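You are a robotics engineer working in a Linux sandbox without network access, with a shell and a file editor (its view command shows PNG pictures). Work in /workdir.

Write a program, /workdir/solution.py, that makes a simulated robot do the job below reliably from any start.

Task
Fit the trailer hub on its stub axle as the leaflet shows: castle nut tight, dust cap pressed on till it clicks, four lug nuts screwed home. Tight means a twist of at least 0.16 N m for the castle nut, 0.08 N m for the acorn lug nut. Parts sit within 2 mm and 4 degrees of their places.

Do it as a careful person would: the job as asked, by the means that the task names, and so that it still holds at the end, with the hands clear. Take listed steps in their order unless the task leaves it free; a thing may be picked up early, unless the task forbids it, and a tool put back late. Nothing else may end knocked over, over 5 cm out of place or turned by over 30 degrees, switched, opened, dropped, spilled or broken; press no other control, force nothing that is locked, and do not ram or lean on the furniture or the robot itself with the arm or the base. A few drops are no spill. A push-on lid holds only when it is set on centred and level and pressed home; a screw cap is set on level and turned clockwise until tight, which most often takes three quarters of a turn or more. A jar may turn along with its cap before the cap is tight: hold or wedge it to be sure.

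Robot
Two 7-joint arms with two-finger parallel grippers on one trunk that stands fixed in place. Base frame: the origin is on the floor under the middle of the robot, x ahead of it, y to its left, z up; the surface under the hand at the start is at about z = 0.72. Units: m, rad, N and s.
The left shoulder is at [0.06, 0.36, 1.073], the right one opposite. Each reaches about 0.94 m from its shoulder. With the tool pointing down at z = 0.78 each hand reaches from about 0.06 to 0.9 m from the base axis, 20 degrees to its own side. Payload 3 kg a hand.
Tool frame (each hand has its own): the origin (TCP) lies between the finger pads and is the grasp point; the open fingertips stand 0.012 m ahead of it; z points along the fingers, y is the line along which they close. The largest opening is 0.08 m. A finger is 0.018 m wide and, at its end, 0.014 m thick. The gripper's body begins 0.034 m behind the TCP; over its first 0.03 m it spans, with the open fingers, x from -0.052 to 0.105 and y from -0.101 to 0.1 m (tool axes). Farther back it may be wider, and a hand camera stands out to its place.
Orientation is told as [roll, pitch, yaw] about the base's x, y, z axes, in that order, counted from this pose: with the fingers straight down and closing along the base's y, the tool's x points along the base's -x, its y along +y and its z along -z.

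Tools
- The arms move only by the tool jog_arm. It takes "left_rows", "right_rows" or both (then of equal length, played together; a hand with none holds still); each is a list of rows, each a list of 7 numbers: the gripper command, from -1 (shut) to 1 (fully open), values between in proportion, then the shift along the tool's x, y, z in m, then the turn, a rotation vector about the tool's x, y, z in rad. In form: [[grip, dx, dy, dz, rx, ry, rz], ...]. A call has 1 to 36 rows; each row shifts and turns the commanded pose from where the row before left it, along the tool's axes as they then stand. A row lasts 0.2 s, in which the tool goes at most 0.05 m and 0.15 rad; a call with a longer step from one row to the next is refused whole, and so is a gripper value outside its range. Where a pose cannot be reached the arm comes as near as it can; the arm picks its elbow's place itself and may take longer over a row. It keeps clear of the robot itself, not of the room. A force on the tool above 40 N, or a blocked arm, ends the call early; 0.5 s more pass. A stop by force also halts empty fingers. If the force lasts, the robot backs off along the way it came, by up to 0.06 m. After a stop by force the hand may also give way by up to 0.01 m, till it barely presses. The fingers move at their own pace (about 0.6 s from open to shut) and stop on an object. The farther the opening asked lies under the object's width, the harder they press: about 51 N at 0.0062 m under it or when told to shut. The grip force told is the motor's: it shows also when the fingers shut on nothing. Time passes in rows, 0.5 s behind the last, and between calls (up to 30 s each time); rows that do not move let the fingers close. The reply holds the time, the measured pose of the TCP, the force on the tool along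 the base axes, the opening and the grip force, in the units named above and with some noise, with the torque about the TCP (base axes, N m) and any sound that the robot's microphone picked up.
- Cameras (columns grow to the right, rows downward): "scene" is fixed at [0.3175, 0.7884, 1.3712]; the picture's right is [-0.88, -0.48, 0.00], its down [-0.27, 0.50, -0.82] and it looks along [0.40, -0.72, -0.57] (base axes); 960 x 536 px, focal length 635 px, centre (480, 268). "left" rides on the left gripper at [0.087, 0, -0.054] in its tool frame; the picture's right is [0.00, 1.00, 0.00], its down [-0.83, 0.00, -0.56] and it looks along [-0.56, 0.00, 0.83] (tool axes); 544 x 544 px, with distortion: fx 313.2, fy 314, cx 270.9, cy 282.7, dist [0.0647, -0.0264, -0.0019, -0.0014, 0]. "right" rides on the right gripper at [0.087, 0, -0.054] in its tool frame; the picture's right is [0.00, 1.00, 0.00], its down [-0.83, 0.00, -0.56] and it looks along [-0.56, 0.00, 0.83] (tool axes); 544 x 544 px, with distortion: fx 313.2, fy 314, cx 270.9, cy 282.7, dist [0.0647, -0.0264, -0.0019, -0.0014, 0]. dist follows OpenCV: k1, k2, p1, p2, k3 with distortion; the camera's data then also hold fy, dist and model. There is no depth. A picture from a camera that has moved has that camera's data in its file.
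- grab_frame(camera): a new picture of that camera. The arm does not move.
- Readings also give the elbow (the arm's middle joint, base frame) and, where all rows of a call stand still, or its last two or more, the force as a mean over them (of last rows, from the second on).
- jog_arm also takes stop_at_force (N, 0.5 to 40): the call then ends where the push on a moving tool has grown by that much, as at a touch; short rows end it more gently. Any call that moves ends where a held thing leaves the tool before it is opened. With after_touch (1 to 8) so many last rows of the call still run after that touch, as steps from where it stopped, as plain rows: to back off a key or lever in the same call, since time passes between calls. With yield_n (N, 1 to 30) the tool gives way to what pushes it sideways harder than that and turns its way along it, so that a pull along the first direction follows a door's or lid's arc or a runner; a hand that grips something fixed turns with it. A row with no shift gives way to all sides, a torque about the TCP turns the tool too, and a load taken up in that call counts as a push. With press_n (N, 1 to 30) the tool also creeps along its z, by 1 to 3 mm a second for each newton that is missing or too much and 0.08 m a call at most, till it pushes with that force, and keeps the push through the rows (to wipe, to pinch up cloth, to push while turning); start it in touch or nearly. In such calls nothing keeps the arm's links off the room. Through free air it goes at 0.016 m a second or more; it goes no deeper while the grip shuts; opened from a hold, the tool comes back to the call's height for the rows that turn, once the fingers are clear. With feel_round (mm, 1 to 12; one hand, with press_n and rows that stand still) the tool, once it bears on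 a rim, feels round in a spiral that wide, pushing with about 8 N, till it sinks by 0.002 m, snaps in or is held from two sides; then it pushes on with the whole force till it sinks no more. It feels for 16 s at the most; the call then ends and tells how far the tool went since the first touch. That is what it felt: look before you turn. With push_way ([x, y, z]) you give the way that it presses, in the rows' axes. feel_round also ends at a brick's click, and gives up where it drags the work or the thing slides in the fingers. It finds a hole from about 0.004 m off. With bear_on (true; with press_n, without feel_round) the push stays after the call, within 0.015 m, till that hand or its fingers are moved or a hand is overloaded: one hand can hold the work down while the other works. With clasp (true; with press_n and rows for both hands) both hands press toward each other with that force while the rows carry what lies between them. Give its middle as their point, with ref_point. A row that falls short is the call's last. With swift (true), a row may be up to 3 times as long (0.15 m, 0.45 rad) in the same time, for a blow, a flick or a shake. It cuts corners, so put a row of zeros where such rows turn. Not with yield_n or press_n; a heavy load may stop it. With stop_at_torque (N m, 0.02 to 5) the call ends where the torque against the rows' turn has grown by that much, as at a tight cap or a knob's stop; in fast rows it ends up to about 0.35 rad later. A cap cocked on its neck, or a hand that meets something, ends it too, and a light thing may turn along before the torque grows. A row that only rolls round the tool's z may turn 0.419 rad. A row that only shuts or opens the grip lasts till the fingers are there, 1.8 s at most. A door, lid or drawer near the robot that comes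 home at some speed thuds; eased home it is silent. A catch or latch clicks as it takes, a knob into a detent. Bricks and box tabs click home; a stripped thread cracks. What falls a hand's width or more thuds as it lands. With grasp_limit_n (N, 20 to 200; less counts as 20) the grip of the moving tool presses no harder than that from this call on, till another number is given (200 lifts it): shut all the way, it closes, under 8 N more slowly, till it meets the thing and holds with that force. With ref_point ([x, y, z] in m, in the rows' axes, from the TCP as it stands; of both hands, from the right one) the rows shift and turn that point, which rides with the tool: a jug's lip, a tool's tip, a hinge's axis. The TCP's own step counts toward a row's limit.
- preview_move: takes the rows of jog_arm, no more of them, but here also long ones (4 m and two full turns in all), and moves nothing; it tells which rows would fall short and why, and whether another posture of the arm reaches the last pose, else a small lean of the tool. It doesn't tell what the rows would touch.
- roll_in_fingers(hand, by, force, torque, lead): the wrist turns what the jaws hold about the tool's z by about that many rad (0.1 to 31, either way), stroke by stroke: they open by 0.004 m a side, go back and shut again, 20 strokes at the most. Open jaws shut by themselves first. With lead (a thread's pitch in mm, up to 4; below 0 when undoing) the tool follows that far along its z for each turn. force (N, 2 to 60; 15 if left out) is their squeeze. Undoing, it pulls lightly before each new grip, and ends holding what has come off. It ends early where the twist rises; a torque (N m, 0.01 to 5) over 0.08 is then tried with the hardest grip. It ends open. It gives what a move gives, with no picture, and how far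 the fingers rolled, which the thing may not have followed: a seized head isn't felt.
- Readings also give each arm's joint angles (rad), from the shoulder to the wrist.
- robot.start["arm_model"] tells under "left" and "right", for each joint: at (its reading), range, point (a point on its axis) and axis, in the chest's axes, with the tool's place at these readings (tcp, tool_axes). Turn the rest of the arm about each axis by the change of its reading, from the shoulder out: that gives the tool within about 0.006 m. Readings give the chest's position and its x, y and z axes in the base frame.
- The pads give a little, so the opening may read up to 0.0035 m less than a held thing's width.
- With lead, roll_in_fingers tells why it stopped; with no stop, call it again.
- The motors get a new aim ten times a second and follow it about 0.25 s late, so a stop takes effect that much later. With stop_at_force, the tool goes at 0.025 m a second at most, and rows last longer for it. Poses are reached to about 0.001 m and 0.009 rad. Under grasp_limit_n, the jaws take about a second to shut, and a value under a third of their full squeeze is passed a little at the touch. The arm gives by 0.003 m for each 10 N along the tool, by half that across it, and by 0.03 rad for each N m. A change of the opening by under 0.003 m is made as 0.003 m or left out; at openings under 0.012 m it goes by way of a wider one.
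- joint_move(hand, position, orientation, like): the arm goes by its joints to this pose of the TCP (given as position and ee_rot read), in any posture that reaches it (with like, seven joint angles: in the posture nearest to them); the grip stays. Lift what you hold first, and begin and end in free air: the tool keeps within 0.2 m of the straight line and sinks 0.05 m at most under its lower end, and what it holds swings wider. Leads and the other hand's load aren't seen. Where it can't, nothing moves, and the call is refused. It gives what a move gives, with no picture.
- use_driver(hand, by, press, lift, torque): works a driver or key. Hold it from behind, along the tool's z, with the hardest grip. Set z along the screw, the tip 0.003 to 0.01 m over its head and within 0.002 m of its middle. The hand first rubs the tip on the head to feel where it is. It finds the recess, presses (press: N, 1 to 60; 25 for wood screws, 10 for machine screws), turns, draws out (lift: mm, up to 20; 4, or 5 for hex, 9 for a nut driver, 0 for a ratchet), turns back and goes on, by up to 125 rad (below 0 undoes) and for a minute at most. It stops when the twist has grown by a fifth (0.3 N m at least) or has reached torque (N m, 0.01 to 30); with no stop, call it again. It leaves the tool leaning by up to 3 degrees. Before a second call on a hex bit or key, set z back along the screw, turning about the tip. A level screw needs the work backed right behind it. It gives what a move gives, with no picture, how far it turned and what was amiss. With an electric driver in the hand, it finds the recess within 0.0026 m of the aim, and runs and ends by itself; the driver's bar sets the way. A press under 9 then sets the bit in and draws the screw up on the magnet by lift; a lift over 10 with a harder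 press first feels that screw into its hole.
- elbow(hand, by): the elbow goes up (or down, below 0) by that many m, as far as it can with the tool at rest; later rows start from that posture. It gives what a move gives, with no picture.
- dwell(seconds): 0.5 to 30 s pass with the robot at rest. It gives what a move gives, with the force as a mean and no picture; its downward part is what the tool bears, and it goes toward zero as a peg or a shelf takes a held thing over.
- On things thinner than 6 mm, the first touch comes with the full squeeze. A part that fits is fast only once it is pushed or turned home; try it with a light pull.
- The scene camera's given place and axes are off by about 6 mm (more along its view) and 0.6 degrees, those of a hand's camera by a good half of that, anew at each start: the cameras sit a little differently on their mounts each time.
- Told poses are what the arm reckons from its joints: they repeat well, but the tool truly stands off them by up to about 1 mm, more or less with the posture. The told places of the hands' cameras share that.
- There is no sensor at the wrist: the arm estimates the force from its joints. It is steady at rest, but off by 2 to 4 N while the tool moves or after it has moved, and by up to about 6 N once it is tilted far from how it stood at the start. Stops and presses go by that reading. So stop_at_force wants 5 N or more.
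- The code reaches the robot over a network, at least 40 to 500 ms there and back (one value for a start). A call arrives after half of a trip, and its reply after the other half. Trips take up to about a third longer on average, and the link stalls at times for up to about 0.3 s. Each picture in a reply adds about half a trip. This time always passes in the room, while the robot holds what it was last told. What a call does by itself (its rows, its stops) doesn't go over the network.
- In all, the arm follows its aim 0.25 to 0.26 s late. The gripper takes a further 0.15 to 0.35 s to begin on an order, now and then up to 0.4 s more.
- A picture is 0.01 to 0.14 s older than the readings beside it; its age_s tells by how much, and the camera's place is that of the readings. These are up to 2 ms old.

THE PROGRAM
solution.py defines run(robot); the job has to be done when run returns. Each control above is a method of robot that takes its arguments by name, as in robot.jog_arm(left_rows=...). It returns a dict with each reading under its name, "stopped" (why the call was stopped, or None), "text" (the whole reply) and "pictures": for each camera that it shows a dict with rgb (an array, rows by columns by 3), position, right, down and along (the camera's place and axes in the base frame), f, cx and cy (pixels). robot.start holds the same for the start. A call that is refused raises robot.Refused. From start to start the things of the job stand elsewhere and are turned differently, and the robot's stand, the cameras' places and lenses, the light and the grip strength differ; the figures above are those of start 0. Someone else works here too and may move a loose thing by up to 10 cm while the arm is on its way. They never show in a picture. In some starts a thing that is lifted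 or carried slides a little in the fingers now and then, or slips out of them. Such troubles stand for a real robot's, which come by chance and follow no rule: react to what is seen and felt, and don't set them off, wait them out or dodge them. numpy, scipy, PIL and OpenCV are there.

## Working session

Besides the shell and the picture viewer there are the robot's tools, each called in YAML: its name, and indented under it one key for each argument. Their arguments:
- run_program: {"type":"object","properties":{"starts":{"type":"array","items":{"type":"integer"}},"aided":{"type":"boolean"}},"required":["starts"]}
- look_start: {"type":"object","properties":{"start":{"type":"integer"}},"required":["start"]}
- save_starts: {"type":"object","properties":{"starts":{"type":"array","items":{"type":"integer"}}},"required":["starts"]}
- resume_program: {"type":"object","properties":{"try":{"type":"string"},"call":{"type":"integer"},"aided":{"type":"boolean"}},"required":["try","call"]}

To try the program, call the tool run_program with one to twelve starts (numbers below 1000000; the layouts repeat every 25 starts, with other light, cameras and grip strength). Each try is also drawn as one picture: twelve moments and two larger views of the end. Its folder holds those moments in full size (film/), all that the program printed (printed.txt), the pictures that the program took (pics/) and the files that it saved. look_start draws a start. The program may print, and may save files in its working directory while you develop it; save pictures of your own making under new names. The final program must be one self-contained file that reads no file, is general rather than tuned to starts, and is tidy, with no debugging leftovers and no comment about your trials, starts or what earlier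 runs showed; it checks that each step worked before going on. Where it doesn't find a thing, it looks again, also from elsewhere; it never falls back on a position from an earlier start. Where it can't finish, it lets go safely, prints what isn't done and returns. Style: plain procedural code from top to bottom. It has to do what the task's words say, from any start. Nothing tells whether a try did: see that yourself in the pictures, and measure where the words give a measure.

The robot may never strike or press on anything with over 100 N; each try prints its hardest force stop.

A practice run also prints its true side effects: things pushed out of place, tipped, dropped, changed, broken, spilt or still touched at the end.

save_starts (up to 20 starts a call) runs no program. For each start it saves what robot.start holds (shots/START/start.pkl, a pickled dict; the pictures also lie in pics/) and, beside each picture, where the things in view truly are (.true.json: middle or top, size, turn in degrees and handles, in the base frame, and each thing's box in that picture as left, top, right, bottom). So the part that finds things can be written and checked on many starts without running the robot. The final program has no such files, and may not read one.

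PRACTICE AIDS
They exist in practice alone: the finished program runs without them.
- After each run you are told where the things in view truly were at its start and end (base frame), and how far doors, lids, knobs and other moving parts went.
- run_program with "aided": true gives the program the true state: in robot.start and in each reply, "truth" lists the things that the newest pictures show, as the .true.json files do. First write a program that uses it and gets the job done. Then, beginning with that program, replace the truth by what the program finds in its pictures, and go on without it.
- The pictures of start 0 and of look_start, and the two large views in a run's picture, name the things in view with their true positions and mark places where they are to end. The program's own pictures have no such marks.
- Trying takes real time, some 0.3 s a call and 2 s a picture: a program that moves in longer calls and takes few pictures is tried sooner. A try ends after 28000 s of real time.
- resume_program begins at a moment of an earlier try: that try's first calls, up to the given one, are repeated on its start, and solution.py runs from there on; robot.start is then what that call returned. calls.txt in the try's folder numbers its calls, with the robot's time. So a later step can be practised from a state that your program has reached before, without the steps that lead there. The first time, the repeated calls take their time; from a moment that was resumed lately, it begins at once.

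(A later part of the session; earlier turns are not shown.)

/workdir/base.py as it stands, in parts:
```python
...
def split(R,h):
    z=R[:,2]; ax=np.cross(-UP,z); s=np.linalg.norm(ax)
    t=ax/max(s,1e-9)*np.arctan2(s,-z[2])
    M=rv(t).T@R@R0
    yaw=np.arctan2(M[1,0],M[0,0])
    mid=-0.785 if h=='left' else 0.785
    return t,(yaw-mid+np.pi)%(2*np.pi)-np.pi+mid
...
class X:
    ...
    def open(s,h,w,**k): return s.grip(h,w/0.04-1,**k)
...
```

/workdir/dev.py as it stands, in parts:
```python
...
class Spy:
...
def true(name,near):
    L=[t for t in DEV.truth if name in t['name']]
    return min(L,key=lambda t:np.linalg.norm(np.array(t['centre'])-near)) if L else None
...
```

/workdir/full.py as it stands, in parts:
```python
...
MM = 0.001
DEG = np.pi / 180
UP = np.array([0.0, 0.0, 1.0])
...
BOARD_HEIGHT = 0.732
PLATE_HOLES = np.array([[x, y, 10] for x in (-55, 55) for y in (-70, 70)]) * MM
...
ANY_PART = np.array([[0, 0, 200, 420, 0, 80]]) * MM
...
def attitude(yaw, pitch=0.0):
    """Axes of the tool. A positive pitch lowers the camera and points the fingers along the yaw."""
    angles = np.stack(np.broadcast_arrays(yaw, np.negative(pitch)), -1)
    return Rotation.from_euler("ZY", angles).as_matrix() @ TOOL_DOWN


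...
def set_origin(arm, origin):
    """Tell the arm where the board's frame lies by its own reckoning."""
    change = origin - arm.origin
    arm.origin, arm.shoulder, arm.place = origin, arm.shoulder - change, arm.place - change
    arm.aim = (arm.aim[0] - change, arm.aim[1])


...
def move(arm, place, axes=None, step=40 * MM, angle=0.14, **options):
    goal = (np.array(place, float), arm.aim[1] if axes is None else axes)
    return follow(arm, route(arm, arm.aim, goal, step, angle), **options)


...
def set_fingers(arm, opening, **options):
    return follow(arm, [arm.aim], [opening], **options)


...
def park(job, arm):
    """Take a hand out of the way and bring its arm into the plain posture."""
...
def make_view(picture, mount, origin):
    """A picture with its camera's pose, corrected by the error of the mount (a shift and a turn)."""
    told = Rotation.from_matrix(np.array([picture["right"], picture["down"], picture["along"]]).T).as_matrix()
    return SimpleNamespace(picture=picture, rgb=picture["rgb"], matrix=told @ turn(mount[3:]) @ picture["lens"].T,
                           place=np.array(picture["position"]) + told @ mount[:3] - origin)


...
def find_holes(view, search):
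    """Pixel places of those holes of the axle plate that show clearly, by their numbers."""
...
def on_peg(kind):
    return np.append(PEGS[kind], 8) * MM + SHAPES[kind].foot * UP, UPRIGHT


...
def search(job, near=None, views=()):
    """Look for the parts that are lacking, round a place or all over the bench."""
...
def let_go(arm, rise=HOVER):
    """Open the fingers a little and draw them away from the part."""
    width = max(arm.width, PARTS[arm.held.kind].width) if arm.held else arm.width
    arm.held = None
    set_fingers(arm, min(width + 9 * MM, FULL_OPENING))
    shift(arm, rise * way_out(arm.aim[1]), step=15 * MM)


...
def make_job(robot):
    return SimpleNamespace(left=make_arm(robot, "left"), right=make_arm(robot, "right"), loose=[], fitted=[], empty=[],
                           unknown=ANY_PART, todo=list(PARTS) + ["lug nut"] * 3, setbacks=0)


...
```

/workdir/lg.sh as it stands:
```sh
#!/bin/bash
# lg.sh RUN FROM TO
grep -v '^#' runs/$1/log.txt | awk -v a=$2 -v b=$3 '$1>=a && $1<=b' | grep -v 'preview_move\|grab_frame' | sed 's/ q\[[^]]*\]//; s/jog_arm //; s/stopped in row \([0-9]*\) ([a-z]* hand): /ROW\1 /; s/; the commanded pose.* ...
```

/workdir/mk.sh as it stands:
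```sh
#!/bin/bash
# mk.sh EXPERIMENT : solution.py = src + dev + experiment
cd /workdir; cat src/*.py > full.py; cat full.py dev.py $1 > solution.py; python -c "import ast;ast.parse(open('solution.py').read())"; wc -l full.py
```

```bash
cd /workdir && ./lg.sh 025_start137 925 1045 200 | sed 's/ r\[[^]]*\]//' | cut -c1-170
```

```text
925 1763.7 l n=3  p[0.6112,0.0497,0.7858] F[0.7,-0.3,0.4] T[-0.09,-0.07,-0.12] w0.0361 g0.1  
927 1765.8 l n=2  p[0.6048,0.05,0.8067] F[-0.1,-0.4,0.7] T[-0.05,-0.07,-0.02] w0.0797 g0.1  
930 1769.3 l n=10  p[0.6096,0.0441,0.8067] F[-0.3,0.0,-0.6] T[-0.24,-0.03,-0.03] w0.0797 g0.1  
933 1773.2 l n=13  p[0.6171,0.0495,0.8083] F[-0.4,-0.5,-0.7] T[-0.22,0.03,-0.13] w0.0797 g0.1  
936 1778.7 l n=17  p[0.6112,0.0501,0.7882] F[0.5,-0.7,0.1] T[-0.05,0.08,0.14] w0.0414 g0.2  
938 1781.4 l n=5 {'force': 7} p[0.6114,0.0503,0.7481] F[-0.5,0.7,-0.8] T[-0.25,-0.13,0.05] w0.0414 g0.1  
939 1783.2 l n=1 {'lim': 40} p[0.6112,0.05,0.7481] F[-0.7,0.6,-0.8] T[-0.26,-0.14,0.04] w0.0235 g37.4  
940 1785.1 l n=6  p[0.6113,0.0501,0.7881] F[1.0,0.3,-0.5] T[-0.13,0.1,0.11] w0.0235 g37.7  
942 1789.8 l n=19  p[0.7268,0.1598,0.8375] F[0.2,0.5,-0.2] T[-0.21,0.02,-0.21] w0.0235 g37.7  
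944 1791.2 l n=1  p[0.726,0.1592,0.8371] F[0.2,1.2,0.1] T[0.01,0.02,-0.29] w0.0235 g37.7  
945 1792.2 l n=1 {'force': 6} p[0.7261,0.1591,0.8353] F[0.0,1.2,0.7] T[-0.26,0.04,-0.32] w0.0235 g38.1  
946 1793.2 l n=1 {'force': 6} p[0.7259,0.159,0.8323] F[-0.2,2.2,1.0] T[-0.37,0.08,-0.35] w0.0235 g37.8  
947 1794.1 l n=1 {'force': 6} p[0.7255,0.1597,0.8286] F[0.0,1.0,1.6] T[-0.05,0.11,-0.33] w0.0235 g37.9  
948 1795.9 l n=5 {'force': 6} p[0.7261,0.1595,0.8195] F[0.0,0.2,0.3] T[-0.13,0.07,-0.08] w0.0235 g37.6  
949 1797.0 l n=1 {'force': 6} p[0.726,0.1594,0.8178] F[-0.3,1.1,1.0] T[-0.26,-0.03,-0.22] w0.0235 g37.9 ROW1 touch
950 1798.9 l n=5  p[0.7287,0.1609,0.8175] F[0.7,1.6,-2.5] T[-0.32,0.0,-0.03] w0.0235 g37.7  
951 1800.0 l n=1  p[0.7288,0.1609,0.8177] F[0.3,2.2,0.1] T[-0.3,0.11,-0.24] w0.0344 g0.0  
952 1801.8 l n=5  p[0.7214,0.1877,0.8462] F[-0.4,1.5,0.4] T[-0.29,0.01,-0.12] w0.0344 g0.0  
954 1804.4 l n=8  p[0.7293,0.1588,0.8807] F[0.0,0.2,-0.3] T[-0.33,0.15,-0.04] w0.0799 g0.1  
957 1807.9 l n=10  p[0.7068,0.1554,0.8767] F[0.4,0.5,-0.2] T[-0.23,0.04,-0.11] w0.0799 g0.0  
960 1811.4 l n=11  p[0.7316,0.1583,0.9163] F[0.4,0.5,-0.7] T[-0.32,0.21,-0.08] w0.0799 g0.1  
963 1816.0 l n=15  p[0.7079,0.1617,0.855] F[-0.9,0.0,0.8] T[-0.33,0.05,-0.05] w0.034 g0.1  
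964 1818.4 l n=5 {'force': 7} p[0.7278,0.157,0.8197] F[-1.0,0.1,1.7] T[-0.27,0.15,-0.19] w0.034 g0.1  
965 1828.3 l n=30 {'swift': True,'lim': 200} p[0.7276,0.1569,0.819] F[-0.1,1.0,0.3] T[-0.16,0.25,-0.15] w0.0291 g0.1  
966 1837.1 l n=30 {'swift': True,'lim': 200} p[0.7277,0.1568,0.8194] F[-0.9,0.0,0.9] T[-0.31,-0.1,-0.05] w0.0288 g0.1  
967 1846.0 l n=30 {'swift': True,'lim': 200} p[0.7275,0.1561,0.8187] F[0.1,-0.2,0.3] T[-0.1,0.15,-0.32] w0.0295 g0.1  
968 1855.2 l n=30 {'swift': True,'lim': 200} p[0.7276,0.157,0.8186] F[-0.6,0.1,0.8] T[-0.12,-0.06,-0.17] w0.029 g0.1  
969 1863.9 l n=30 {'swift': True,'lim': 200} p[0.7274,0.1583,0.8176] F[-1.2,-0.3,0.5] T[-0.23,-0.07,-0.1] w0.0293 g0.0  
970 1872.9 l n=30 {'swift': True,'lim': 200} p[0.7278,0.1571,0.8169] F[0.3,0.8,0.1] T[0.0,-0.09,-0.25] w0.0288 g0.0  
971 1881.5 l n=30 {'swift': True,'lim': 200} p[0.7279,0.1586,0.8154] F[0.1,0.9,-0.3] T[-0.29,0.16,-0.15] w0.0287 g0.0  
972 1890.4 l n=30 {'swift': True,'lim': 200} p[0.7279,0.1582,0.8154] F[0.8,1.3,-0.3] T[-0.24,-0.03,-0.3] w0.0287 g0.2  
973 1894.1 l n=10 {'swift': True,'lim': 200} p[0.7274,0.1566,0.8153] F[-0.7,0.6,-0.2] T[-0.15,-0.01,-0.21] w0.029 g0.1  
974 1896.4 l n=1 {'lim': 40} p[0.7277,0.1571,0.8145] F[-2.5,2.6,0.5] T[-0.14,0.05,-0.16] w0.021 g37.1  
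975 1900.5 l n=13 {'torque': 0.35} p[0.7296,0.1578,0.8144] F[0.9,0.7,-1.7] T[-0.03,0.1,-0.23] w0.021 g37.2  
976 1902.9 l n=1  p[0.7295,0.1576,0.8158] F[-0.4,1.0,-0.1] T[-0.34,0.09,-0.23] w0.029 g0.0  
977 1905.6 l n=10  p[0.7275,0.1564,0.8162] F[-0.2,0.2,0.9] T[-0.11,0.13,-0.27] w0.029 g0.1  
978 1906.9 l n=1 {'lim': 40} p[0.7273,0.1559,0.8159] F[-0.1,0.1,0.8] T[-0.25,0.18,-0.09] w0.0204 g37.6  
979 1910.1 l n=12 {'torque': 0.35} p[0.7293,0.1585,0.8156] F[1.5,-0.9,0.3] T[-0.06,0.01,-0.15] w0.0204 g38.1  
980 1911.7 l n=1  p[0.7295,0.1586,0.8157] F[0.5,0.0,0.5] T[-0.25,0.05,-0.07] w0.0286 g0.0  
981 1914.7 l n=10  p[0.7272,0.1566,0.8158] F[-1.6,0.2,-0.2] T[-0.25,0.08,-0.18] w0.0286 g0.2  
982 1916.0 l n=1 {'lim': 40} p[0.7275,0.1563,0.8154] F[-1.1,-0.1,0.2] T[-0.18,0.2,-0.11] w0.0204 g36.1  
983 1919.9 l n=12 {'torque': 0.35} p[0.7293,0.1579,0.815] F[0.2,-0.7,0.5] T[-0.06,0.07,-0.28] w0.0204 g36.5  
984 1922.0 l n=1  p[0.7293,0.1581,0.8162] F[0.1,0.6,0.4] T[-0.24,0.11,-0.24] w0.0286 g0.0  
985 1924.7 l n=10  p[0.7273,0.1562,0.8151] F[-0.3,1.4,0.4] T[-0.26,0.07,-0.24] w0.0286 g0.2  
986 1926.1 l n=1 {'lim': 40} p[0.7276,0.156,0.8158] F[0.0,1.2,0.7] T[-0.2,0.14,-0.23] w0.0204 g36.2  
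987 1929.5 l n=13 {'torque': 0.35} p[0.7296,0.1583,0.8155] F[1.0,0.9,0.1] T[0.03,-0.04,-0.33] w0.0204 g36.7  
988 1930.8 l n=1  p[0.7295,0.1581,0.8155] F[-0.4,-0.2,-0.6] T[-0.18,-0.13,-0.18] w0.0286 g0.1  
989 1933.7 l n=10  p[0.7277,0.1557,0.8164] F[-0.2,0.6,-0.2] T[-0.21,0.04,-0.17] w0.0286 g0.0  
990 1935.0 l n=1 {'lim': 40} p[0.7276,0.156,0.8159] F[-0.3,0.6,-0.6] T[-0.17,-0.01,-0.33] w0.0204 g36.6  
991 1940.2 l n=12 {'torque': 0.35} p[0.7292,0.158,0.8154] F[-0.7,0.7,-0.5] T[-0.11,0.04,-0.22] w0.0204 g36.1  
992 1941.5 l n=1  p[0.7292,0.1581,0.8154] F[0.0,0.6,-0.3] T[-0.36,0.07,-0.18] w0.0286 g0.1  
993 1944.3 l n=10  p[0.7275,0.1561,0.8152] F[0.0,-0.4,0.5] T[-0.05,0.05,-0.22] w0.0286 g0.0  
994 1945.8 l n=1 {'lim': 40} p[0.7277,0.1564,0.8153] F[-0.3,-0.6,0.2] T[-0.05,0.08,-0.3] w0.0204 g36.5  
995 1949.6 l n=13 {'torque': 0.35} p[0.7297,0.1584,0.8151] F[-0.7,0.4,-0.5] T[-0.06,0.11,-0.35] w0.0204 g37.1  
996 1950.9 l n=1  p[0.7296,0.1581,0.8154] F[0.7,0.7,-0.4] T[-0.22,0.15,-0.16] w0.0286 g0.1  
997 1953.7 l n=10  p[0.7272,0.1566,0.8157] F[-0.6,0.7,0.0] T[-0.29,0.02,-0.34] w0.0286 g0.0  
998 1955.0 l n=1 {'lim': 40} p[0.7276,0.1565,0.8157] F[-0.3,0.7,0.3] T[-0.2,0.06,-0.25] w0.0204 g36.6  
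999 1958.4 l n=13 {'torque': 0.35} p[0.7293,0.1583,0.8154] F[0.8,1.2,-0.8] T[-0.2,-0.05,-0.18] w0.0204 g36.6  
1000 1960.0 l n=1  p[0.7292,0.1582,0.8154] F[0.0,0.7,-0.9] T[-0.34,-0.12,-0.17] w0.0286 g0.1  
1001 1962.8 l n=10  p[0.7274,0.156,0.8157] F[-0.3,0.0,-0.1] T[-0.17,0.03,-0.12] w0.0286 g0.1  
1002 1964.2 l n=1 {'lim': 40} p[0.7274,0.1564,0.8156] F[-0.2,0.1,-0.4] T[-0.23,0.13,-0.18] w0.0204 g36.3  
1003 1967.5 l n=13 {'torque': 0.35} p[0.7292,0.1583,0.8152] F[0.4,2.1,0.8] T[-0.3,0.02,-0.22] w0.0204 g35.4  
1004 1968.8 l n=1  p[0.7293,0.1583,0.8152] F[0.0,0.7,0.4] T[-0.35,-0.05,-0.27] w0.0286 g0.1  
1005 1971.7 l n=10  p[0.7275,0.1556,0.8157] F[0.0,-0.3,1.1] T[-0.18,0.25,-0.03] w0.0286 g0.0  
1006 1973.0 l n=1 {'lim': 40} p[0.7275,0.1563,0.8155] F[0.1,0.2,0.6] T[-0.23,0.12,-0.1] w0.0204 g36.2  
1007 1976.4 l n=13 {'torque': 0.35} p[0.7293,0.1583,0.8153] F[-0.2,-0.8,0.2] T[-0.1,0.02,-0.04] w0.0204 g36.2  
1008 1977.7 l n=1  p[0.7294,0.1583,0.8154] F[0.1,0.0,0.2] T[-0.14,0.07,-0.03] w0.0286 g0.0  
1009 1980.5 l n=10  p[0.7281,0.1564,0.8158] F[-0.4,0.6,-0.2] T[-0.12,0.05,-0.14] w0.0286 g0.0  
1010 1982.1 l n=1 {'lim': 40} p[0.7279,0.1561,0.8156] F[-0.4,0.2,0.2] T[-0.15,0.17,-0.09] w0.0204 g36.6  
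1011 1985.2 l n=12 {'torque': 0.35} p[0.7298,0.1586,0.8151] F[2.8,-0.8,-0.2] T[-0.05,-0.04,-0.01] w0.0204 g36.1  
1012 1986.5 l n=1  p[0.7289,0.1578,0.816] F[-0.6,1.2,0.2] T[-0.25,0.06,-0.03] w0.0286 g0.0  
1013 1989.5 l n=10  p[0.7274,0.1559,0.8153] F[-0.6,0.4,1.1] T[-0.13,0.13,-0.04] w0.0286 g0.1  
1014 1990.8 l n=1 {'lim': 40} p[0.7274,0.1564,0.8152] F[-0.5,1.0,1.0] T[-0.23,0.2,-0.1] w0.0204 g36.6  
1015 1992.2 l n=13 {'torque': 0.35} p[0.7307,0.1595,0.8155] F[0.6,1.2,0.2] T[-0.2,0.2,-0.2] w0.0204 g36.5 ROW4 the torque grew by the amount asked
1016 1993.8 l n=1  p[0.7307,0.1594,0.8157] F[-0.1,0.2,0.2] T[-0.11,0.11,-0.26] w0.0286 g0.1  
1017 1994.8 l n=1  p[0.7273,0.1573,0.816] F[-0.5,1.0,-0.3] T[-0.06,0.32,-0.25] w0.0286 g0.0  
1018 1996.1 l n=1 {'lim': 40} p[0.7286,0.1581,0.8159] F[0.8,3.0,-0.5] T[-0.34,-0.01,0.08] w0.0209 g35.4  
1019 1997.4 l n=11 {'torque': 0.35} p[0.7317,0.1622,0.8163] F[2.0,1.5,0.2] T[-0.18,-0.04,-0.13] w0.0206 g34.8 ROW3 the torque grew by the amount asked
1020 1998.7 l n=1  p[0.7318,0.1606,0.8162] F[-0.4,-0.1,0.0] T[-0.1,0.0,-0.14] w0.0336 g0.0  
1021 2000.3 l n=4  p[0.7135,0.1704,0.8499] F[-1.0,0.2,-0.3] T[-0.2,-0.14,-0.09] w0.0336 g0.1  
1023 2002.3 l n=5  p[0.7265,0.1548,0.8803] F[-0.5,-0.6,1.0] T[0.0,0.0,-0.08] w0.0799 g0.0  
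1026 2005.7 l n=10  p[0.7258,0.1778,0.8774] F[0.3,0.5,0.4] T[-0.18,0.16,-0.07] w0.0799 g0.0  
1029 2010.0 l n=15  p[0.6958,0.1432,0.8706] F[0.5,0.4,-1.3] T[-0.12,0.06,-0.09] w0.0799 g0.0  
1032 2015.4 l n=19  p[0.7203,0.1759,0.8492] F[-0.7,0.8,1.3] T[-0.32,0.07,-0.24] w0.0375 g0.1  
1033 2017.8 l n=4 {'force': 7} p[0.7342,0.1632,0.8137] F[1.0,0.7,0.9] T[-0.33,0.2,-0.08] w0.0375 g0.0  
1034 2019.1 l n=1  p[0.7341,0.163,0.8137] F[1.1,0.5,1.0] T[-0.29,0.21,-0.08] w0.0265 g0.0  
1035 2020.2 l n=2  p[0.7276,0.1569,0.8137] F[0.8,2.4,-0.7] T[-0.2,0.22,-0.21] w0.0265 g0.4  
1036 2021.6 l n=1 {'lim': 20} p[0.7277,0.157,0.8137] F[0.2,1.7,-0.8] T[-0.23,0.26,-0.11] w0.0237 g19.4  
1037 2022.7 l n=1  p[0.7276,0.157,0.8137] F[0.4,1.4,-0.8] T[-0.21,0.25,-0.13] w0.0337 g0.0  
1038 2024.3 l n=4  p[0.7138,0.1717,0.8486] F[-0.3,0.2,0.0] T[-0.24,-0.05,-0.13] w0.0337 g0.0  
1040 2026.5 l n=5  p[0.7273,0.1565,0.8797] F[-0.2,0.2,-0.1] T[-0.44,0.09,0.03] w0.0799 g0.1  
1043 2030.5 l n=13  p[0.749,0.1721,0.9126] F[0.2,-0.1,-0.1] T[-0.18,0.04,-0.13] w0.0799 g0.1  
```

```bash
cd /workdir && export OMP_NUM_THREADS=1 OPENBLAS_NUM_THREADS=1 && cat vw.py | head -30; cat > t30.py <<'E'
from full import *
import pickle,glob,sys,re
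def load(f):
    d=pickle.load(open(f,'rb')); pic=dict(d['pic'],rgb=cv2.imdecode(d['jpg'],1)); return d,pic
for run in sys.argv[1:]:
    ev=open(f'runs/{run}/ev.txt').read().split('\n'); out=[]; last=''
    for l in ev:
        m=re.search(r'> (set_nut_on_stud|screw_home|turn_hub|tighten_castle|press_cap|put_on_axle)',l)
        if m: last+=m[1][:4]+'+'
        if '< look_at_stud' in l or '< is_seated' in l:
            c=int(l.split()[0]); fs=[f for f in sorted(glob.glob(f'runs/{run}/views/*.pkl')) if c-8<int(f[-8:-4])<=c]; E=[]
            for f in fs:
                d,pic=load(f); v=make_view(pic,d['mount'],d['origin'])
                for k,px in find_holes(v,5*MM).items():
                    ray=np.linalg.solve(v.matrix.T,[*px,1]); p=v.place+ray*(10*MM-v.place[2])/ray[2]; E.append((p-PLATE_HOLES[k])[:2]*1000)
            out.append(last+('(%.1f,%.1f)n%d'%(*np.median(E,0),len(E)) if E else '-')); last=''
    print(run,*out)
E
python t30.py 025_start137 025_start130 025_start138; grep -h "upright capped" runs/025_start131/ev.txt | tail -5 | cut -c1-150;  grep -h "upright capped" runs/025_start137/ev.txt | tail -3 | cut -c1-150; grep -v '^#' runs/025_start127/log.txt | awk '$1>=762 && $1<=765' | cut -c1-420
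```

```text
import sys,glob,pickle,cv2,numpy as np
import full
from full import *
np.set_printoptions(precision=2,suppress=True,linewidth=200)
def load(run,call):
    d=pickle.load(open(glob.glob(f'runs/{run}/views/{call:04d}.pkl')[0],'rb'))
    if not d['mount'].any():
        e=next(e for c in calls(run) if c>call for e in [pickle.load(open(f'runs/{run}/views/{c:04d}.pkl','rb'))] if e['mount'].any() and hands(run)[c]==hands(run)[call]); d['mount'],old,d['origin']=e['mount'],d['origin'],e['origin']; d['tool']=(d['tool'][0]+old-d['origin'],*d['tool'][1:])
    rgb=cv2.imdecode(d['jpg'],1); pic=dict(d['pic'],rgb=rgb); pic['filled']=straightened(pic)['filled']
    v=make_view(pic,d['mount'],d['origin']); add_edges(v,*d['tool']); v.tool=d['tool']; v.held=d['held']; v.truth=d['truth']; v.At=d['At']; v.call=call
    return v
import functools
@functools.cache
def hands(run): return {int(l.split()[0]):l.split()[2] for l in open(f'runs/{run}/log.txt') if ' grab_frame ' in l and l[0]!='#'}
def calls(run): return [int(f[-8:-4]) for f in sorted(glob.glob(f'runs/{run}/views/*.pkl'))]
def crop(v,c,rr,size=400,gamma=0.8):
    uv=project(v,c); px=rr*313/np.linalg.norm(v.place-c); k=size/(2*px)
    M=np.array([[k,0,size/2-k*uv[0]],[0,k,size/2-k*uv[1]]]); im=cv2.warpAffine(v.rgb,M,(size,size),flags=cv2.INTER_CUBIC)
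    return (255*(im/255.)**gamma).astype(np.uint8)[...,::-1].copy(),M
def over(im,M,v,kind,pose,col=(0,255,0)):
    for u in project(v,placed(outline(SHAPES[kind],pose,v,1000)[0],*pose)):
        q=M@[u[0],u[1],1]; cv2.circle(im,(int(round(q[0])),int(round(q[1]))),1,col,-1)
    return im
def held_pose(v): return v.tool[0]+v.tool[1]@v.held.pose[0],v.tool[1]@v.held.pose[1]
def truths(v,name): return [(np.array(t['centre'])-v.At,t['yaw'],t['tilt']) for t in v.truth if name in t['name']]
def sheet(ims,cols,path='v/a.png'):
    ims=list(ims)
    while len(ims)%cols: ims.append(np.zeros_like(ims[0]))
    cv2.imwrite(path,np.vstack([np.hstack(ims[i:i+cols]) for i in range(0,len(ims),cols)]))
if __name__=='__main__':
025_start137 put_+(-0.1,0.3)n7 put_+(-0.1,0.5)n7 put_+(0.2,0.1)n7 put_+(0.1,-0.1)n8 (0.1,0.1)n5 put_+(0.1,-0.0)n5 put_+tigh+(0.2,-0.5)n6 put_+pres+(0.4,-0.6)n6 (0.2,-0.8)n9 set_+(0.4,-0.7)n9 scre+(0.5,-1.0)n8 turn+(0.5,-1.0)n7 set_+(0.2,-1.2)n9 scre+(0.5,-1.3)n8 turn+(0.6,-1.2)n7 set_+(0.5,-1.5)n9 scre+(0.5,-1.3)n8 turn+(0.5,-1.1)n7 set_+(0.4,-1.6)n9 scre+(0.2,-1.3)n7 turn+(0.4,-1.8)n8
025_start130 put_+(0.0,0.2)n7 put_+(0.1,0.2)n7 put_+(0.4,-0.3)n7 put_+(0.4,0.1)n5 put_+(0.2,-0.2)n5 put_+tigh+(0.1,-0.1)n5 put_+pres+(0.0,-0.1)n6 (0.2,-0.3)n9 set_+(0.1,-0.3)n9 scre+(-0.1,-1.0)n9 turn+(0.0,-0.7)n7 set_+(0.1,-0.2)n9 scre+(0.2,-1.1)n8 turn+(0.1,-1.1)n7 set_+(0.4,-1.1)n9 scre+(0.1,-1.5)n8 turn+(0.3,-1.5)n8 set_+(0.4,-0.8)n9 scre+(0.2,-1.7)n8 turn+(0.3,-1.6)n8
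025_start138 put_+(-0.4,0.0)n7 put_+(-0.3,0.0)n7 put_+(0.0,-0.3)n7 put_+(0.1,-0.1)n6 put_+(0.1,-0.3)n6 put_+tigh+(-0.1,0.3)n6 put_+pres+(-0.2,0.0)n6 (-0.2,0.2)n9 set_+(-0.1,-0.1)n9 scre+(-0.0,-0.1)n7 turn+(0.2,-0.1)n8 set_+(-0.1,-0.4)n9 scre+(0.3,-0.5)n8 turn+(0.3,-0.4)n7 set_+(-0.1,-0.5)n9 scre+(0.1,-1.2)n8 turn+(0.0,-0.6)n9 set_+(-0.1,-0.7)n9 scre+(0.2,-0.9)n7 turn+(-0.2,-0.6)n9
909 1614s   upright capped hub fit[(0.2,-0.2,69.0) tilt0 dir68 sh0.33 sc1187] yaw92 3 views  TRUE -
970 1802s   upright capped hub fit[(-0.2,-1.5,68.7) tilt0 dir-143 sh0.34 sc1176] yaw-3 3 views  TRUE -
987 1825s   upright capped hub fit[(1.7,-0.4,70.2) tilt1 dir12 sh0.31 sc1168] yaw-0 3 views  TRUE -
1114 2051s   upright capped hub fit[(-0.0,-0.1,69.0) tilt0 dir76 sh0.31 sc1095] yaw-0 3 views  TRUE -
1179 2248s   upright capped hub fit[(-0.8,-1.4,68.9) tilt0 dir-91 sh0.33 sc1180] yaw87 3 views  TRUE -
961 1811s   upright capped hub fit[(0.4,-0.8,69.1) tilt0 dir-146 sh0.36 sc1287] yaw-1 3 views  TRUE -
1030 2010s   upright capped hub fit[(0.0,-1.6,69.0) tilt0 dir-155 sh0.32 sc1187] yaw80 3 views  TRUE -
1047 2033s   upright capped hub fit[(0.4,-1.6,70.1) tilt0 dir28 sh0.34 sc1298] yaw88 3 views  TRUE -
762 1367.8 jog_arm l n=1 {'stop_at_force': 6} p[0.7252, 0.1095, 0.8165] r[0.0, -0.787, -0.801] F[1.5, 0.1, 0.3] T[0.36, 0.15, -0.12] w0.0232 g39.8 q[-0.15, 0.991, 0.349, 1.539, -1.841, -0.278, 1.089] stopped in row 1 (left hand): the force on the tool changed by as much as was asked; the commanded pose now lies on the row's line, as far along as the tool got 
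763 1369.4 jog_arm l n=5  p[0.7267, 0.1108, 0.8164] r[-0.005, -0.787, -1.049] F[-1.6, -0.3, -0.5] T[0.17, -0.13, -0.19] w0.0232 g39.9 q[-0.103, 1.178, 0.407, 1.079, -2.569, -0.578, 1.637]  ['left hand out of reach, approached as far as the arm can: row 4 (row 4: joint 6 at its end (1 is at the shoulder); short by 0.001 m and 0.122 rad)']
764 1370.7 jog_arm l n=1  p[0.7268, 0.1108, 0.8165] r[-0.005, -0.787, -1.049] F[1.3, -1.2, -0.6] T[0.2, -0.12, -0.12] w0.0344 g0.0 q[-0.103, 1.178, 0.405, 1.079, -2.567, -0.578, 1.637]  
765 1372.2 jog_arm l n=4  p[0.7125, 0.1353, 0.8441] r[-0.005, -0.787, -1.049] F[-0.1, -2.1, -1.5] T[0.25, -0.26, -0.13] w0.0344 g0.0 q[-0.168, 1.045, 0.386, 1.271, -2.45, -0.567, 1.518]  
```

```bash
cd /workdir && export OMP_NUM_THREADS=1 OPENBLAS_NUM_THREADS=1 && tail -12 vw.py | cut -c1-200; grep -h "see_held seal" runs/025_*/ev.txt | sed 's/  */ /g; s/see_held seal //' | awk '{print $1,$3,$5,$8,$9,$11,$12,$18,$19,$23,$24}'; python vw.py held 025_start131:129,162,164,196 025_start141:130,132 025_start133:154,156
```

```text
    ims=[]; mode=sys.argv[1]
    for a in sys.argv[2:]:
        run,cs=a.split(':')
        for c in cs.split(','):
            v=load(run,int(c))
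            if mode=='held':
                p=held_pose(v); im,M=crop(v,p[0],max(SHAPES[v.held.kind].radius*1.5,0.03)); over(im,M,v,v.held.kind,p)
            elif mode=='full': im=cv2.resize((255*(v.rgb/255.)**0.8).astype(np.uint8)[...,::-1],(400,400),interpolation=cv2.INTER_AREA)
            else:
                x=[float(t) for t in mode.split(',')]; im,M=crop(v,np.array(x[:3])*MM,x[3]*MM)
            cv2.putText(im,f'{run}:{c}',(4,14),0,0.45,(0,255,255),1); ims.append(im)
    sheet(ims,min(len(ims),3 if len(ims)<7 else 4))
161 True (-0.9,-0.0,3.2) (-1.5,0.0,5.5) up1 0.37 0.36 sc312 w45.0 (-0.5,0.4,5.3) t0
164 True (-0.9,-0.0,5.1) (-1.4,-0.0,9.1) up2 0.31 0.31 sc254 w45.0 (-0.2,0.2,8.3) t1
166 True (-0.9,0.0,8.7) (-1.3,-0.0,9.4) up2 0.32 0.32 sc254 w45.0 (-0.1,-0.5,8.5) t1
181 True (0.2,-0.0,3.6) (0.3,-0.0,6.0) up2 0.37 0.37 sc339 w45.1 (1.0,-0.3,6.4) t0
184 True (0.2,-0.0,6.0) (0.3,-0.0,6.1) up3 0.34 0.33 sc297 w45.1 (0.9,-1.1,6.0) t0
129 False (0.2,-0.0,2.1) (-4.9,0.0,2.6) up1 0.03 0.03 sc-80 w46.4 (0.1,-0.0,37.2) t0
130 False (0.2,-0.0,2.1) (-1.4,-0.0,0.8) up3 0.03 0.03 sc-78 w46.4 (0.1,-0.0,37.2) t0
131 False (0.2,-0.0,2.1) (-4.4,-0.0,2.3) up1 0.03 0.03 sc-81 w46.4 (0.1,-0.0,37.2) t0
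161 True (-0.1,-0.0,2.3) (-0.6,0.0,16.2) up3 0.19 0.21 sc366 w44.3 (-0.1,-0.1,25.4) t0
164 False (-0.1,0.0,15.9) (-1.8,0.0,16.7) up36 0.03 0.02 sc3 w44.3 (103.6,164.9,146.7) t0
165 False (-0.1,0.0,15.9) (0.6,-0.0,17.9) up36 0.03 0.03 sc29 w44.3 (103.6,164.9,146.7) t0
166 False (-0.1,0.0,15.9) (1.3,-0.0,17.4) up36 0.03 0.03 sc3 w44.3 (103.6,164.9,146.7) t0
196 True (0.2,-0.0,2.9) (-3.3,0.0,9.5) up1 0.38 0.37 sc327 w43.6 (0.8,0.4,7.2) t0
199 False (0.2,-0.0,7.5) (2.5,0.0,6.6) up20 0.04 0.04 sc-49 w43.2 (104.2,164.1,137.5) t0
200 False (0.2,-0.0,7.5) (3.7,0.0,12.0) up31 0.04 0.04 sc-13 w43.2 (104.2,164.1,137.5) t0
201 False (0.2,-0.0,7.5) (2.5,-0.0,6.5) up19 0.04 0.03 sc-50 w43.2 (104.2,164.1,137.5) t0
252 True (0.3,0.0,4.3) (0.1,-0.0,7.3) up2 0.36 0.37 sc318 w44.6 (0.6,0.1,7.0) t0
255 True (0.3,-0.0,7.1) (-0.1,0.0,9.6) up2 0.36 0.36 sc308 w44.3 (0.3,0.8,8.8) t0
257 True (0.3,-0.0,9.4) (-0.2,-0.0,9.6) up2 0.36 0.36 sc326 w44.6 (0.2,0.4,9.1) t0
153 True (-0.4,-0.0,3.1) (-1.9,0.0,6.4) up2 0.41 0.40 sc356 w44.3 (-1.0,0.2,5.3) t0
156 False (-0.4,-0.0,5.5) (-0.5,-0.0,5.8) up22 0.03 0.03 sc-41 w44.2 (103.6,164.8,136.0) t0
157 False (-0.4,-0.0,5.5) (-0.2,-0.0,12.0) up36 0.03 0.03 sc5 w44.2 (103.6,164.8,136.0) t0
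158 False (-0.4,-0.0,5.5) (-1.0,-0.0,5.9) up23 0.03 0.03 sc-42 w44.2 (103.6,164.8,136.0) t0
309 True (-0.7,-0.0,3.0) (-3.2,0.0,6.9) up1 0.41 0.41 sc366 w44.5 (-1.5,-0.4,5.5) t1
312 True (-0.7,0.0,5.2) (-3.8,-0.0,8.7) up1 0.35 0.35 sc297 w44.4 (-0.7,-1.0,6.8) t1
109 True (-0.4,0.0,3.2) (-0.8,0.0,5.6) up2 0.40 0.40 sc355 w45.2 (-1.1,-0.3,5.8) t0
112 True (-0.4,0.0,5.3) (-1.0,-0.0,8.9) up2 0.36 0.36 sc305 w45.1 (-0.2,-1.1,8.8) t0
114 True (-0.4,-0.0,8.6) (-0.8,0.0,8.7) up3 0.38 0.38 sc324 w45.1 (0.0,-0.6,7.9) t0
129 True (0.1,-0.0,2.3) (1.6,0.0,3.9) up4 0.35 0.35 sc293 w45.9 (0.3,0.7,4.7) t1
132 True (0.1,-0.0,4.9) (1.5,0.0,4.0) up4 0.27 0.28 sc214 w45.9 (-0.2,0.9,5.4) t1
129 True (-0.3,0.0,2.9) (1.3,-0.0,5.6) up3 0.36 0.37 sc327 w46.0 (0.5,-0.3,7.0) t0
132 False (-0.3,-0.0,6.6) (1.3,0.0,9.4) up31 0.05 0.04 sc-13 w46.0 (-1.7,0.8,110.3) t10
133 False (-0.3,-0.0,6.6) (2.5,0.0,9.4) up30 0.04 0.04 sc-26 w46.0 (-0.7,-0.2,114.3) t0
134 False (-0.3,-0.0,6.6) (1.6,-0.0,9.8) up30 0.04 0.04 sc-36 w46.0 (-0.7,-0.2,114.3) t0
153 True (-0.1,0.0,3.0) (1.2,-0.0,4.5) up3 0.36 0.34 sc301 w46.3 (-0.0,-0.4,6.4) t0
156 True (-0.1,0.0,5.5) (0.1,-0.0,9.8) up3 0.34 0.35 sc306 w46.1 (-0.4,-0.8,9.8) t0
158 True (-0.1,-0.0,9.9) (-0.2,-0.0,10.5) up3 0.35 0.35 sc306 w46.1 (-0.7,-0.2,10.9) t0Traceback (most recent call last):
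  File "/workdir/vw.py", line 35, in <module>
    v=load(run,int(c))
  File "/workdir/vw.py", line 6, in load
    d=pickle.load(open(glob.glob(f'runs/{run}/views/{call:04d}.pkl')[0],'rb'))
                       ~~~~~~~~~~~~~~~~~~~~~~~~~~~~~~~~~~~~~~~~~~~~~^^^
IndexError: list index out of range
```

```bash
cd /workdir
cat > exp/seal.py <<'E'
def run(robot):
    robot=Spy(robot); job=make_job(robot); arm=job.left; job.unknown=ANY_PART
    def T(name):
        robot.grab_frame(camera='left'); t=true(name,arm.place+arm.origin); return np.array(t['centre'])-arm.origin,t['tilt']
    move(arm,[0.6,0.25,0.3],attitude(0.)); robot.grab_frame(camera='scene')
    b=true('board',np.zeros(3)); set_origin(arm,np.array([b['centre'][0]+0.01,b['centre'][1],BOARD_HEIGHT])); set_origin(job.right,arm.origin); park(job,job.right)
    peg=on_peg('seal')[0]; A=attitude(-30*DEG); out=[]
    V=[(46,None),(46,40),(42,None),(48,38),(38,None)]
    def slide():
        p,t=T('seal'); d=(p-arm.place)@arm.axes*1000
        return ('%.0f'%d[2] if abs(d[0])<2.5 else '%.0f/x%.0f'%(d[2],d[0]))+(' t%d'%t if t>4 else '')+' w%.1f'%(arm.width*1000),np.linalg.norm(d)<15
    def go(p,A,**k):
        for _ in range(3):
            if move(arm,p,A,**k): break
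    for i in range(15):
        first,second=V[i%5]; arm.opening=62*MM
        go(peg+0.043*UP,A); p,t=T('seal')
        if np.linalg.norm(p-peg)>4*MM or t>5: print('lost',p,t); break
        go(peg+0.003*UP,A,step=10*MM); set_fingers(arm,first*MM,grasp_limit_n=200); r=['%s/%s'%(first,second),'w%.1f'%(arm.width*1000)]
        if second: go(peg+0.013*UP,A,step=5*MM); set_fingers(arm,second*MM)
        go(peg+0.043*UP,A,step=21*MM)
        if (first,second)==(46,None): arm.opening=np.clip(arm.width,44*MM,46*MM)
        s,ok=slide(); r.append(s); robot.dwell(seconds=2); s,ok=slide(); r.append(s)
        if ok:
            go(peg+0.14*UP,attitude(0.),step=30*MM); go(peg+0.08*UP,A,step=30*MM); go(peg+0.043*UP,A,step=30*MM); s,ok=slide(); r.append(s)
        if ok:
            p,t=T('seal'); go(arm.aim[0]+peg-p+4*MM*UP,A,step=10*MM)
        set_fingers(arm,62*MM); print(' | '.join(r))
E
./mk.sh exp/seal.py
```

```text
1687 full.py
```

run_program:
  starts: [131,141,133]
  aided: true

```text
start 131: the program ran to its end; ended at 34 s after 29 calls; force stops 0; side effects: none; picture: runs/026_start131/film.png
truly, at the start (base frame, m): grease seal middle [0.66, 0.335, 0.743], turned -90.0 degrees; taper bearing middle [0.66, 0.415, 0.747], turned -90.0 degrees; taper bearing middle [0.66, 0.005, 0.747], turned -90.0 degrees; alloy trailer hub middle [0.783, 0.426, 0.77], turned 167.0 degrees; spindle washer middle [0.66, -0.075, 0.741], turned -90.0 degrees; castle nut middle [0.863, -0.154, 0.739], turned -21.0 degrees; dust cap middle [0.727, -0.087, 0.75], turned 10.0 degrees; acorn lug nut middle [0.897, 0.197, 0.742], turned 124.0 degrees; acorn lug nut middle [0.648, 0.142, 0.742], turned 87.0 degrees; acorn lug nut middle [0.569, 0.006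, 0.73], turned -126.0 degrees; acorn lug nut middle [0.787, -0.186, 0.742], turned 144.0 degrees; stub axle middle [0.765, 0.17, 0.795], turned -90.0 degrees; trailer hub board middle [0.755, 0.17, 0.734], turned -90.0 degrees
truly, at the end (base frame, m): grease seal middle [0.656, 0.328, 0.744], turned -90.0 degrees; taper bearing middle [0.66, 0.415, 0.747], turned -90.0 degrees; taper bearing middle [0.66, 0.005, 0.747], turned -90.0 degrees; alloy trailer hub middle [0.783, 0.426, 0.77], turned 167.0 degrees; castle nut middle [0.863, -0.154, 0.739], turned -21.0 degrees; acorn lug nut middle [0.897, 0.197, 0.742], turned 124.0 degrees; acorn lug nut middle [0.648, 0.143, 0.742], turned 87.0 degrees; acorn lug nut middle [0.569, 0.006, 0.73], turned -126.0 degrees; stub axle middle [0.765, 0.171, 0.795], turned -90.0 degrees; trailer hub board middle [0.755, 0.171, 0.734], turned -90.0 degrees; trailer hub leaflet middle [1.063, 0.232, 0.853], turned -92.0 degrees
46/None | w49.0 | 43 w46.4 | 43 w46.4
46/40 | w49.0 | 42 t21 w40.0 | 42 t21 w40.0
lost [-0.109  0.158  0.012] 21

start 141: the program ran to its end; ended at 104 s after 68 calls; force stops 1, the hardest at 40 N; side effects: none; picture: runs/026_start141/film.png
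truly, at the start (base frame, m): grease seal middle [0.66, 0.285, 0.743], turned -90.0 degrees; taper bearing middle [0.66, 0.365, 0.747], turned -90.0 degrees; taper bearing middle [0.66, -0.045, 0.747], turned -90.0 degrees; alloy trailer hub middle [0.786, 0.431, 0.77], turned 62.0 degrees; spindle washer middle [0.66, -0.125, 0.741], turned -90.0 degrees; castle nut middle [0.837, -0.197, 0.739], turned 51.0 degrees; dust cap middle [0.589, -0.058, 0.75], turned -102.0 degrees; acorn lug nut middle [0.63, 0.157, 0.742], turned 49.0 degrees; acorn lug nut middle [0.627, 0.01, 0.742], turned 28.0 degrees; acorn lug nut middle [0.896, 0.252, 0.742], turned -50.0 degrees; acorn lug nut middle [0.766, 0.004, 0.742], turned -87.0 degrees; stub axle middle [0.765, 0.12, 0.795], turned -90.0 degrees; trailer hub board middle [0.755, 0.12, 0.734], turned -90.0 degrees
truly, at the end (base frame, m): grease seal middle [0.661, 0.29, 0.744], turned -80.0 degrees; taper bearing middle [0.658, 0.364, 0.747], turned -90.0 degrees; taper bearing middle [0.659, -0.046, 0.747], turned -90.0 degrees; alloy trailer hub middle [0.783, 0.431, 0.77], turned 62.0 degrees; spindle washer middle [0.66, -0.126, 0.741], turned -90.0 degrees; castle nut middle [0.837, -0.197, 0.739], turned 51.0 degrees; dust cap middle [0.588, -0.059, 0.75], turned -101.0 degrees; acorn lug nut middle [0.629, 0.156, 0.742], turned 50.0 degrees; acorn lug nut middle [0.626, 0.009, 0.742], turned 28.0 degrees; acorn lug nut middle [0.895, 0.252, 0.742], turned -50.0 degrees; acorn lug nut middle [0.765, 0.004, 0.742], turned -87.0 degrees; stub axle middle [0.764, 0.12, 0.795], turned -90.0 degrees; trailer hub board middle [0.754, 0.12, 0.734], turned -90.0 degrees
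46/None | w49.1 | 9 w45.5 | 9 w45.5 | 9 w45.5
46/40 | w49.1 | 9 w39.0 | 9 w39.0 | 8 w39.0
42/None | w48.6 | 2 w41.1 | 2 w41.1 | 2 w41.1
48/38 | w49.7 | 42 t19 w39.0 | 42 t19 w39.0
lost [-0.104  0.17   0.012] 19

start 133: the program ran to its end; ended at 74 s after 73 calls; force stops 1, the hardest at 40 N; side effects: none; picture: runs/026_start133/film.png
truly, at the start (base frame, m): grease seal middle [0.66, 0.335, 0.743], turned -90.0 degrees; taper bearing middle [0.66, 0.415, 0.747], turned -90.0 degrees; taper bearing middle [0.66, 0.005, 0.747], turned -90.0 degrees; alloy trailer hub middle [0.787, 0.446, 0.77], turned 103.0 degrees; spindle washer middle [0.66, -0.075, 0.741], turned -90.0 degrees; castle nut middle [0.895, -0.11, 0.739], turned -85.0 degrees; dust cap middle [0.622, 0.142, 0.75], turned -8.0 degrees; acorn lug nut middle [0.69, -0.212, 0.73], turned -129.0 degrees; acorn lug nut middle [0.845, -0.223, 0.73], turned -74.0 degrees; acorn lug nut middle [0.611, -0.046, 0.742], turned -136.0 degrees; acorn lug nut middle [0.871, 0.281, 0.742], turned 151.0 degrees
truly, at the end (base frame, m): grease seal middle [0.66, 0.333, 0.745], turned -91.0 degrees; taper bearing middle [0.66, 0.415, 0.747], turned -90.0 degrees; taper bearing middle [0.66, 0.005, 0.747], turned -90.0 degrees; alloy trailer hub middle [0.787, 0.446, 0.77], turned 103.0 degrees; spindle washer middle [0.66, -0.075, 0.741], turned -90.0 degrees; castle nut middle [0.895, -0.11, 0.739], turned -85.0 degrees; dust cap middle [0.622, 0.142, 0.75], turned -8.0 degrees; acorn lug nut middle [0.69, -0.212, 0.73], turned -129.0 degrees; acorn lug nut middle [0.845, -0.223, 0.73], turned -74.0 degrees; acorn lug nut middle [0.611, -0.046, 0.742], turned -136.0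 degrees; acorn lug nut middle [0.871, 0.281, 0.742], turned 151.0 degrees; stub axle middle [0.765, 0.17, 0.795], turned -90.0 degrees; trailer hub board middle [0.755, 0.17, 0.734], turned -90.0 degrees
46/None | w49.1 | 8 w44.6 | 9 w44.6 | 9 w44.5
46/40 | w49.1 | 41 t7 w39.8 | 43 w39.8
42/None | w48.8 | 42 w42.5 | 42 w42.5
48/38 | w49.4 | 8 w37.6 | 8 w37.6 | 8 w37.6
38/None | w48.8 | 41 t8 w38.8 | 41 t6 w38.8
lost [-0.105  0.163  0.013] 6
```

```bash
cd /workdir && python - <<'E'
s=open('exp/seal.py').read()
a=s.index('    V=[')
s=s[:a]+'''    V=[(43,50),(40,50),(46,50),(43,25)]
    def slide():
        p,t=T('seal'); d=(p-arm.place)@arm.axes*1000
        return ('%.0f'%d[2] if abs(d[0])<2.5 else '%.0f/x%.0f'%(d[2],d[0]))+(' t%d'%t if t>4 else '')+' w%.1f'%(arm.width*1000),np.linalg.norm(d)<15
    def go(p,A,**k):
        for _ in range(3):
            if move(arm,p,A,**k) or 'left the tool' not in arm.stopped: break
    res={v:[] for v in V}; N=12
    for i in range(N+1):
        first,tw=V[i%4]; arm.opening=72*MM; A=attitude(-10*DEG); B=attitude((-10-tw)*DEG)
        go(peg+0.043*UP,A); p,t=T('seal')
        for y in (-60,-10,-60,-10):
            if np.linalg.norm(p-peg)<2*MM and t<3 or np.linalg.norm(p-peg)>12*MM: break
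            go(peg+0.043*UP,attitude(y*DEG)); go(peg+0.003*UP,None,step=10*MM,stop_at_force=7); set_fingers(arm,49*MM); set_fingers(arm,72*MM); go(peg+0.043*UP,None); p,t=T('seal')
        if np.linalg.norm(p-peg)>3*MM or t>4: print('lost',p,t); break
        arm.opening=62*MM; go(peg+0.043*UP,A)
        go(peg+0.003*UP,A,step=10*MM,stop_at_force=7); set_fingers(arm,first*MM,grasp_limit_n=200); r=[]
        go(peg+0.010*UP,B,angle=0.1); go(peg+0.043*UP,B,step=15*MM)
        s,ok=slide(); r.append(s)
        if ok:
            go(peg+0.14*UP,attitude(0.),step=30*MM); go(peg+0.08*UP,A,step=30*MM); go(peg+0.043*UP,A,step=30*MM); s,ok=slide(); r.append(s.split(' w')[0])
        res[first,tw].append('>'.join(r))
        if ok and i==N:
            p,t=T('seal'); d=arm.aim[0]-p; go(peg+0.16*UP,A); go(0.145*UP+d*UP,attitude(0.)); p,t=T('seal'); go(arm.aim[0]-p+0.117*UP,None,step=5*MM,stop_at_force=6); print(T('seal'),end=' '); let_go(arm); print('dropped',T('seal')); break
        if ok:
            p,t=T('seal'); go(arm.aim[0]+peg-p+6.5*MM*UP,A,step=10*MM,stop_at_force=6)
        set_fingers(arm,62*MM)
    for v in V: print(v,' | '.join(res[v]))
'''
open('exp/seal.py','w').write(s)
E
./mk.sh exp/seal.py
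```

```text
1687 full.py
```

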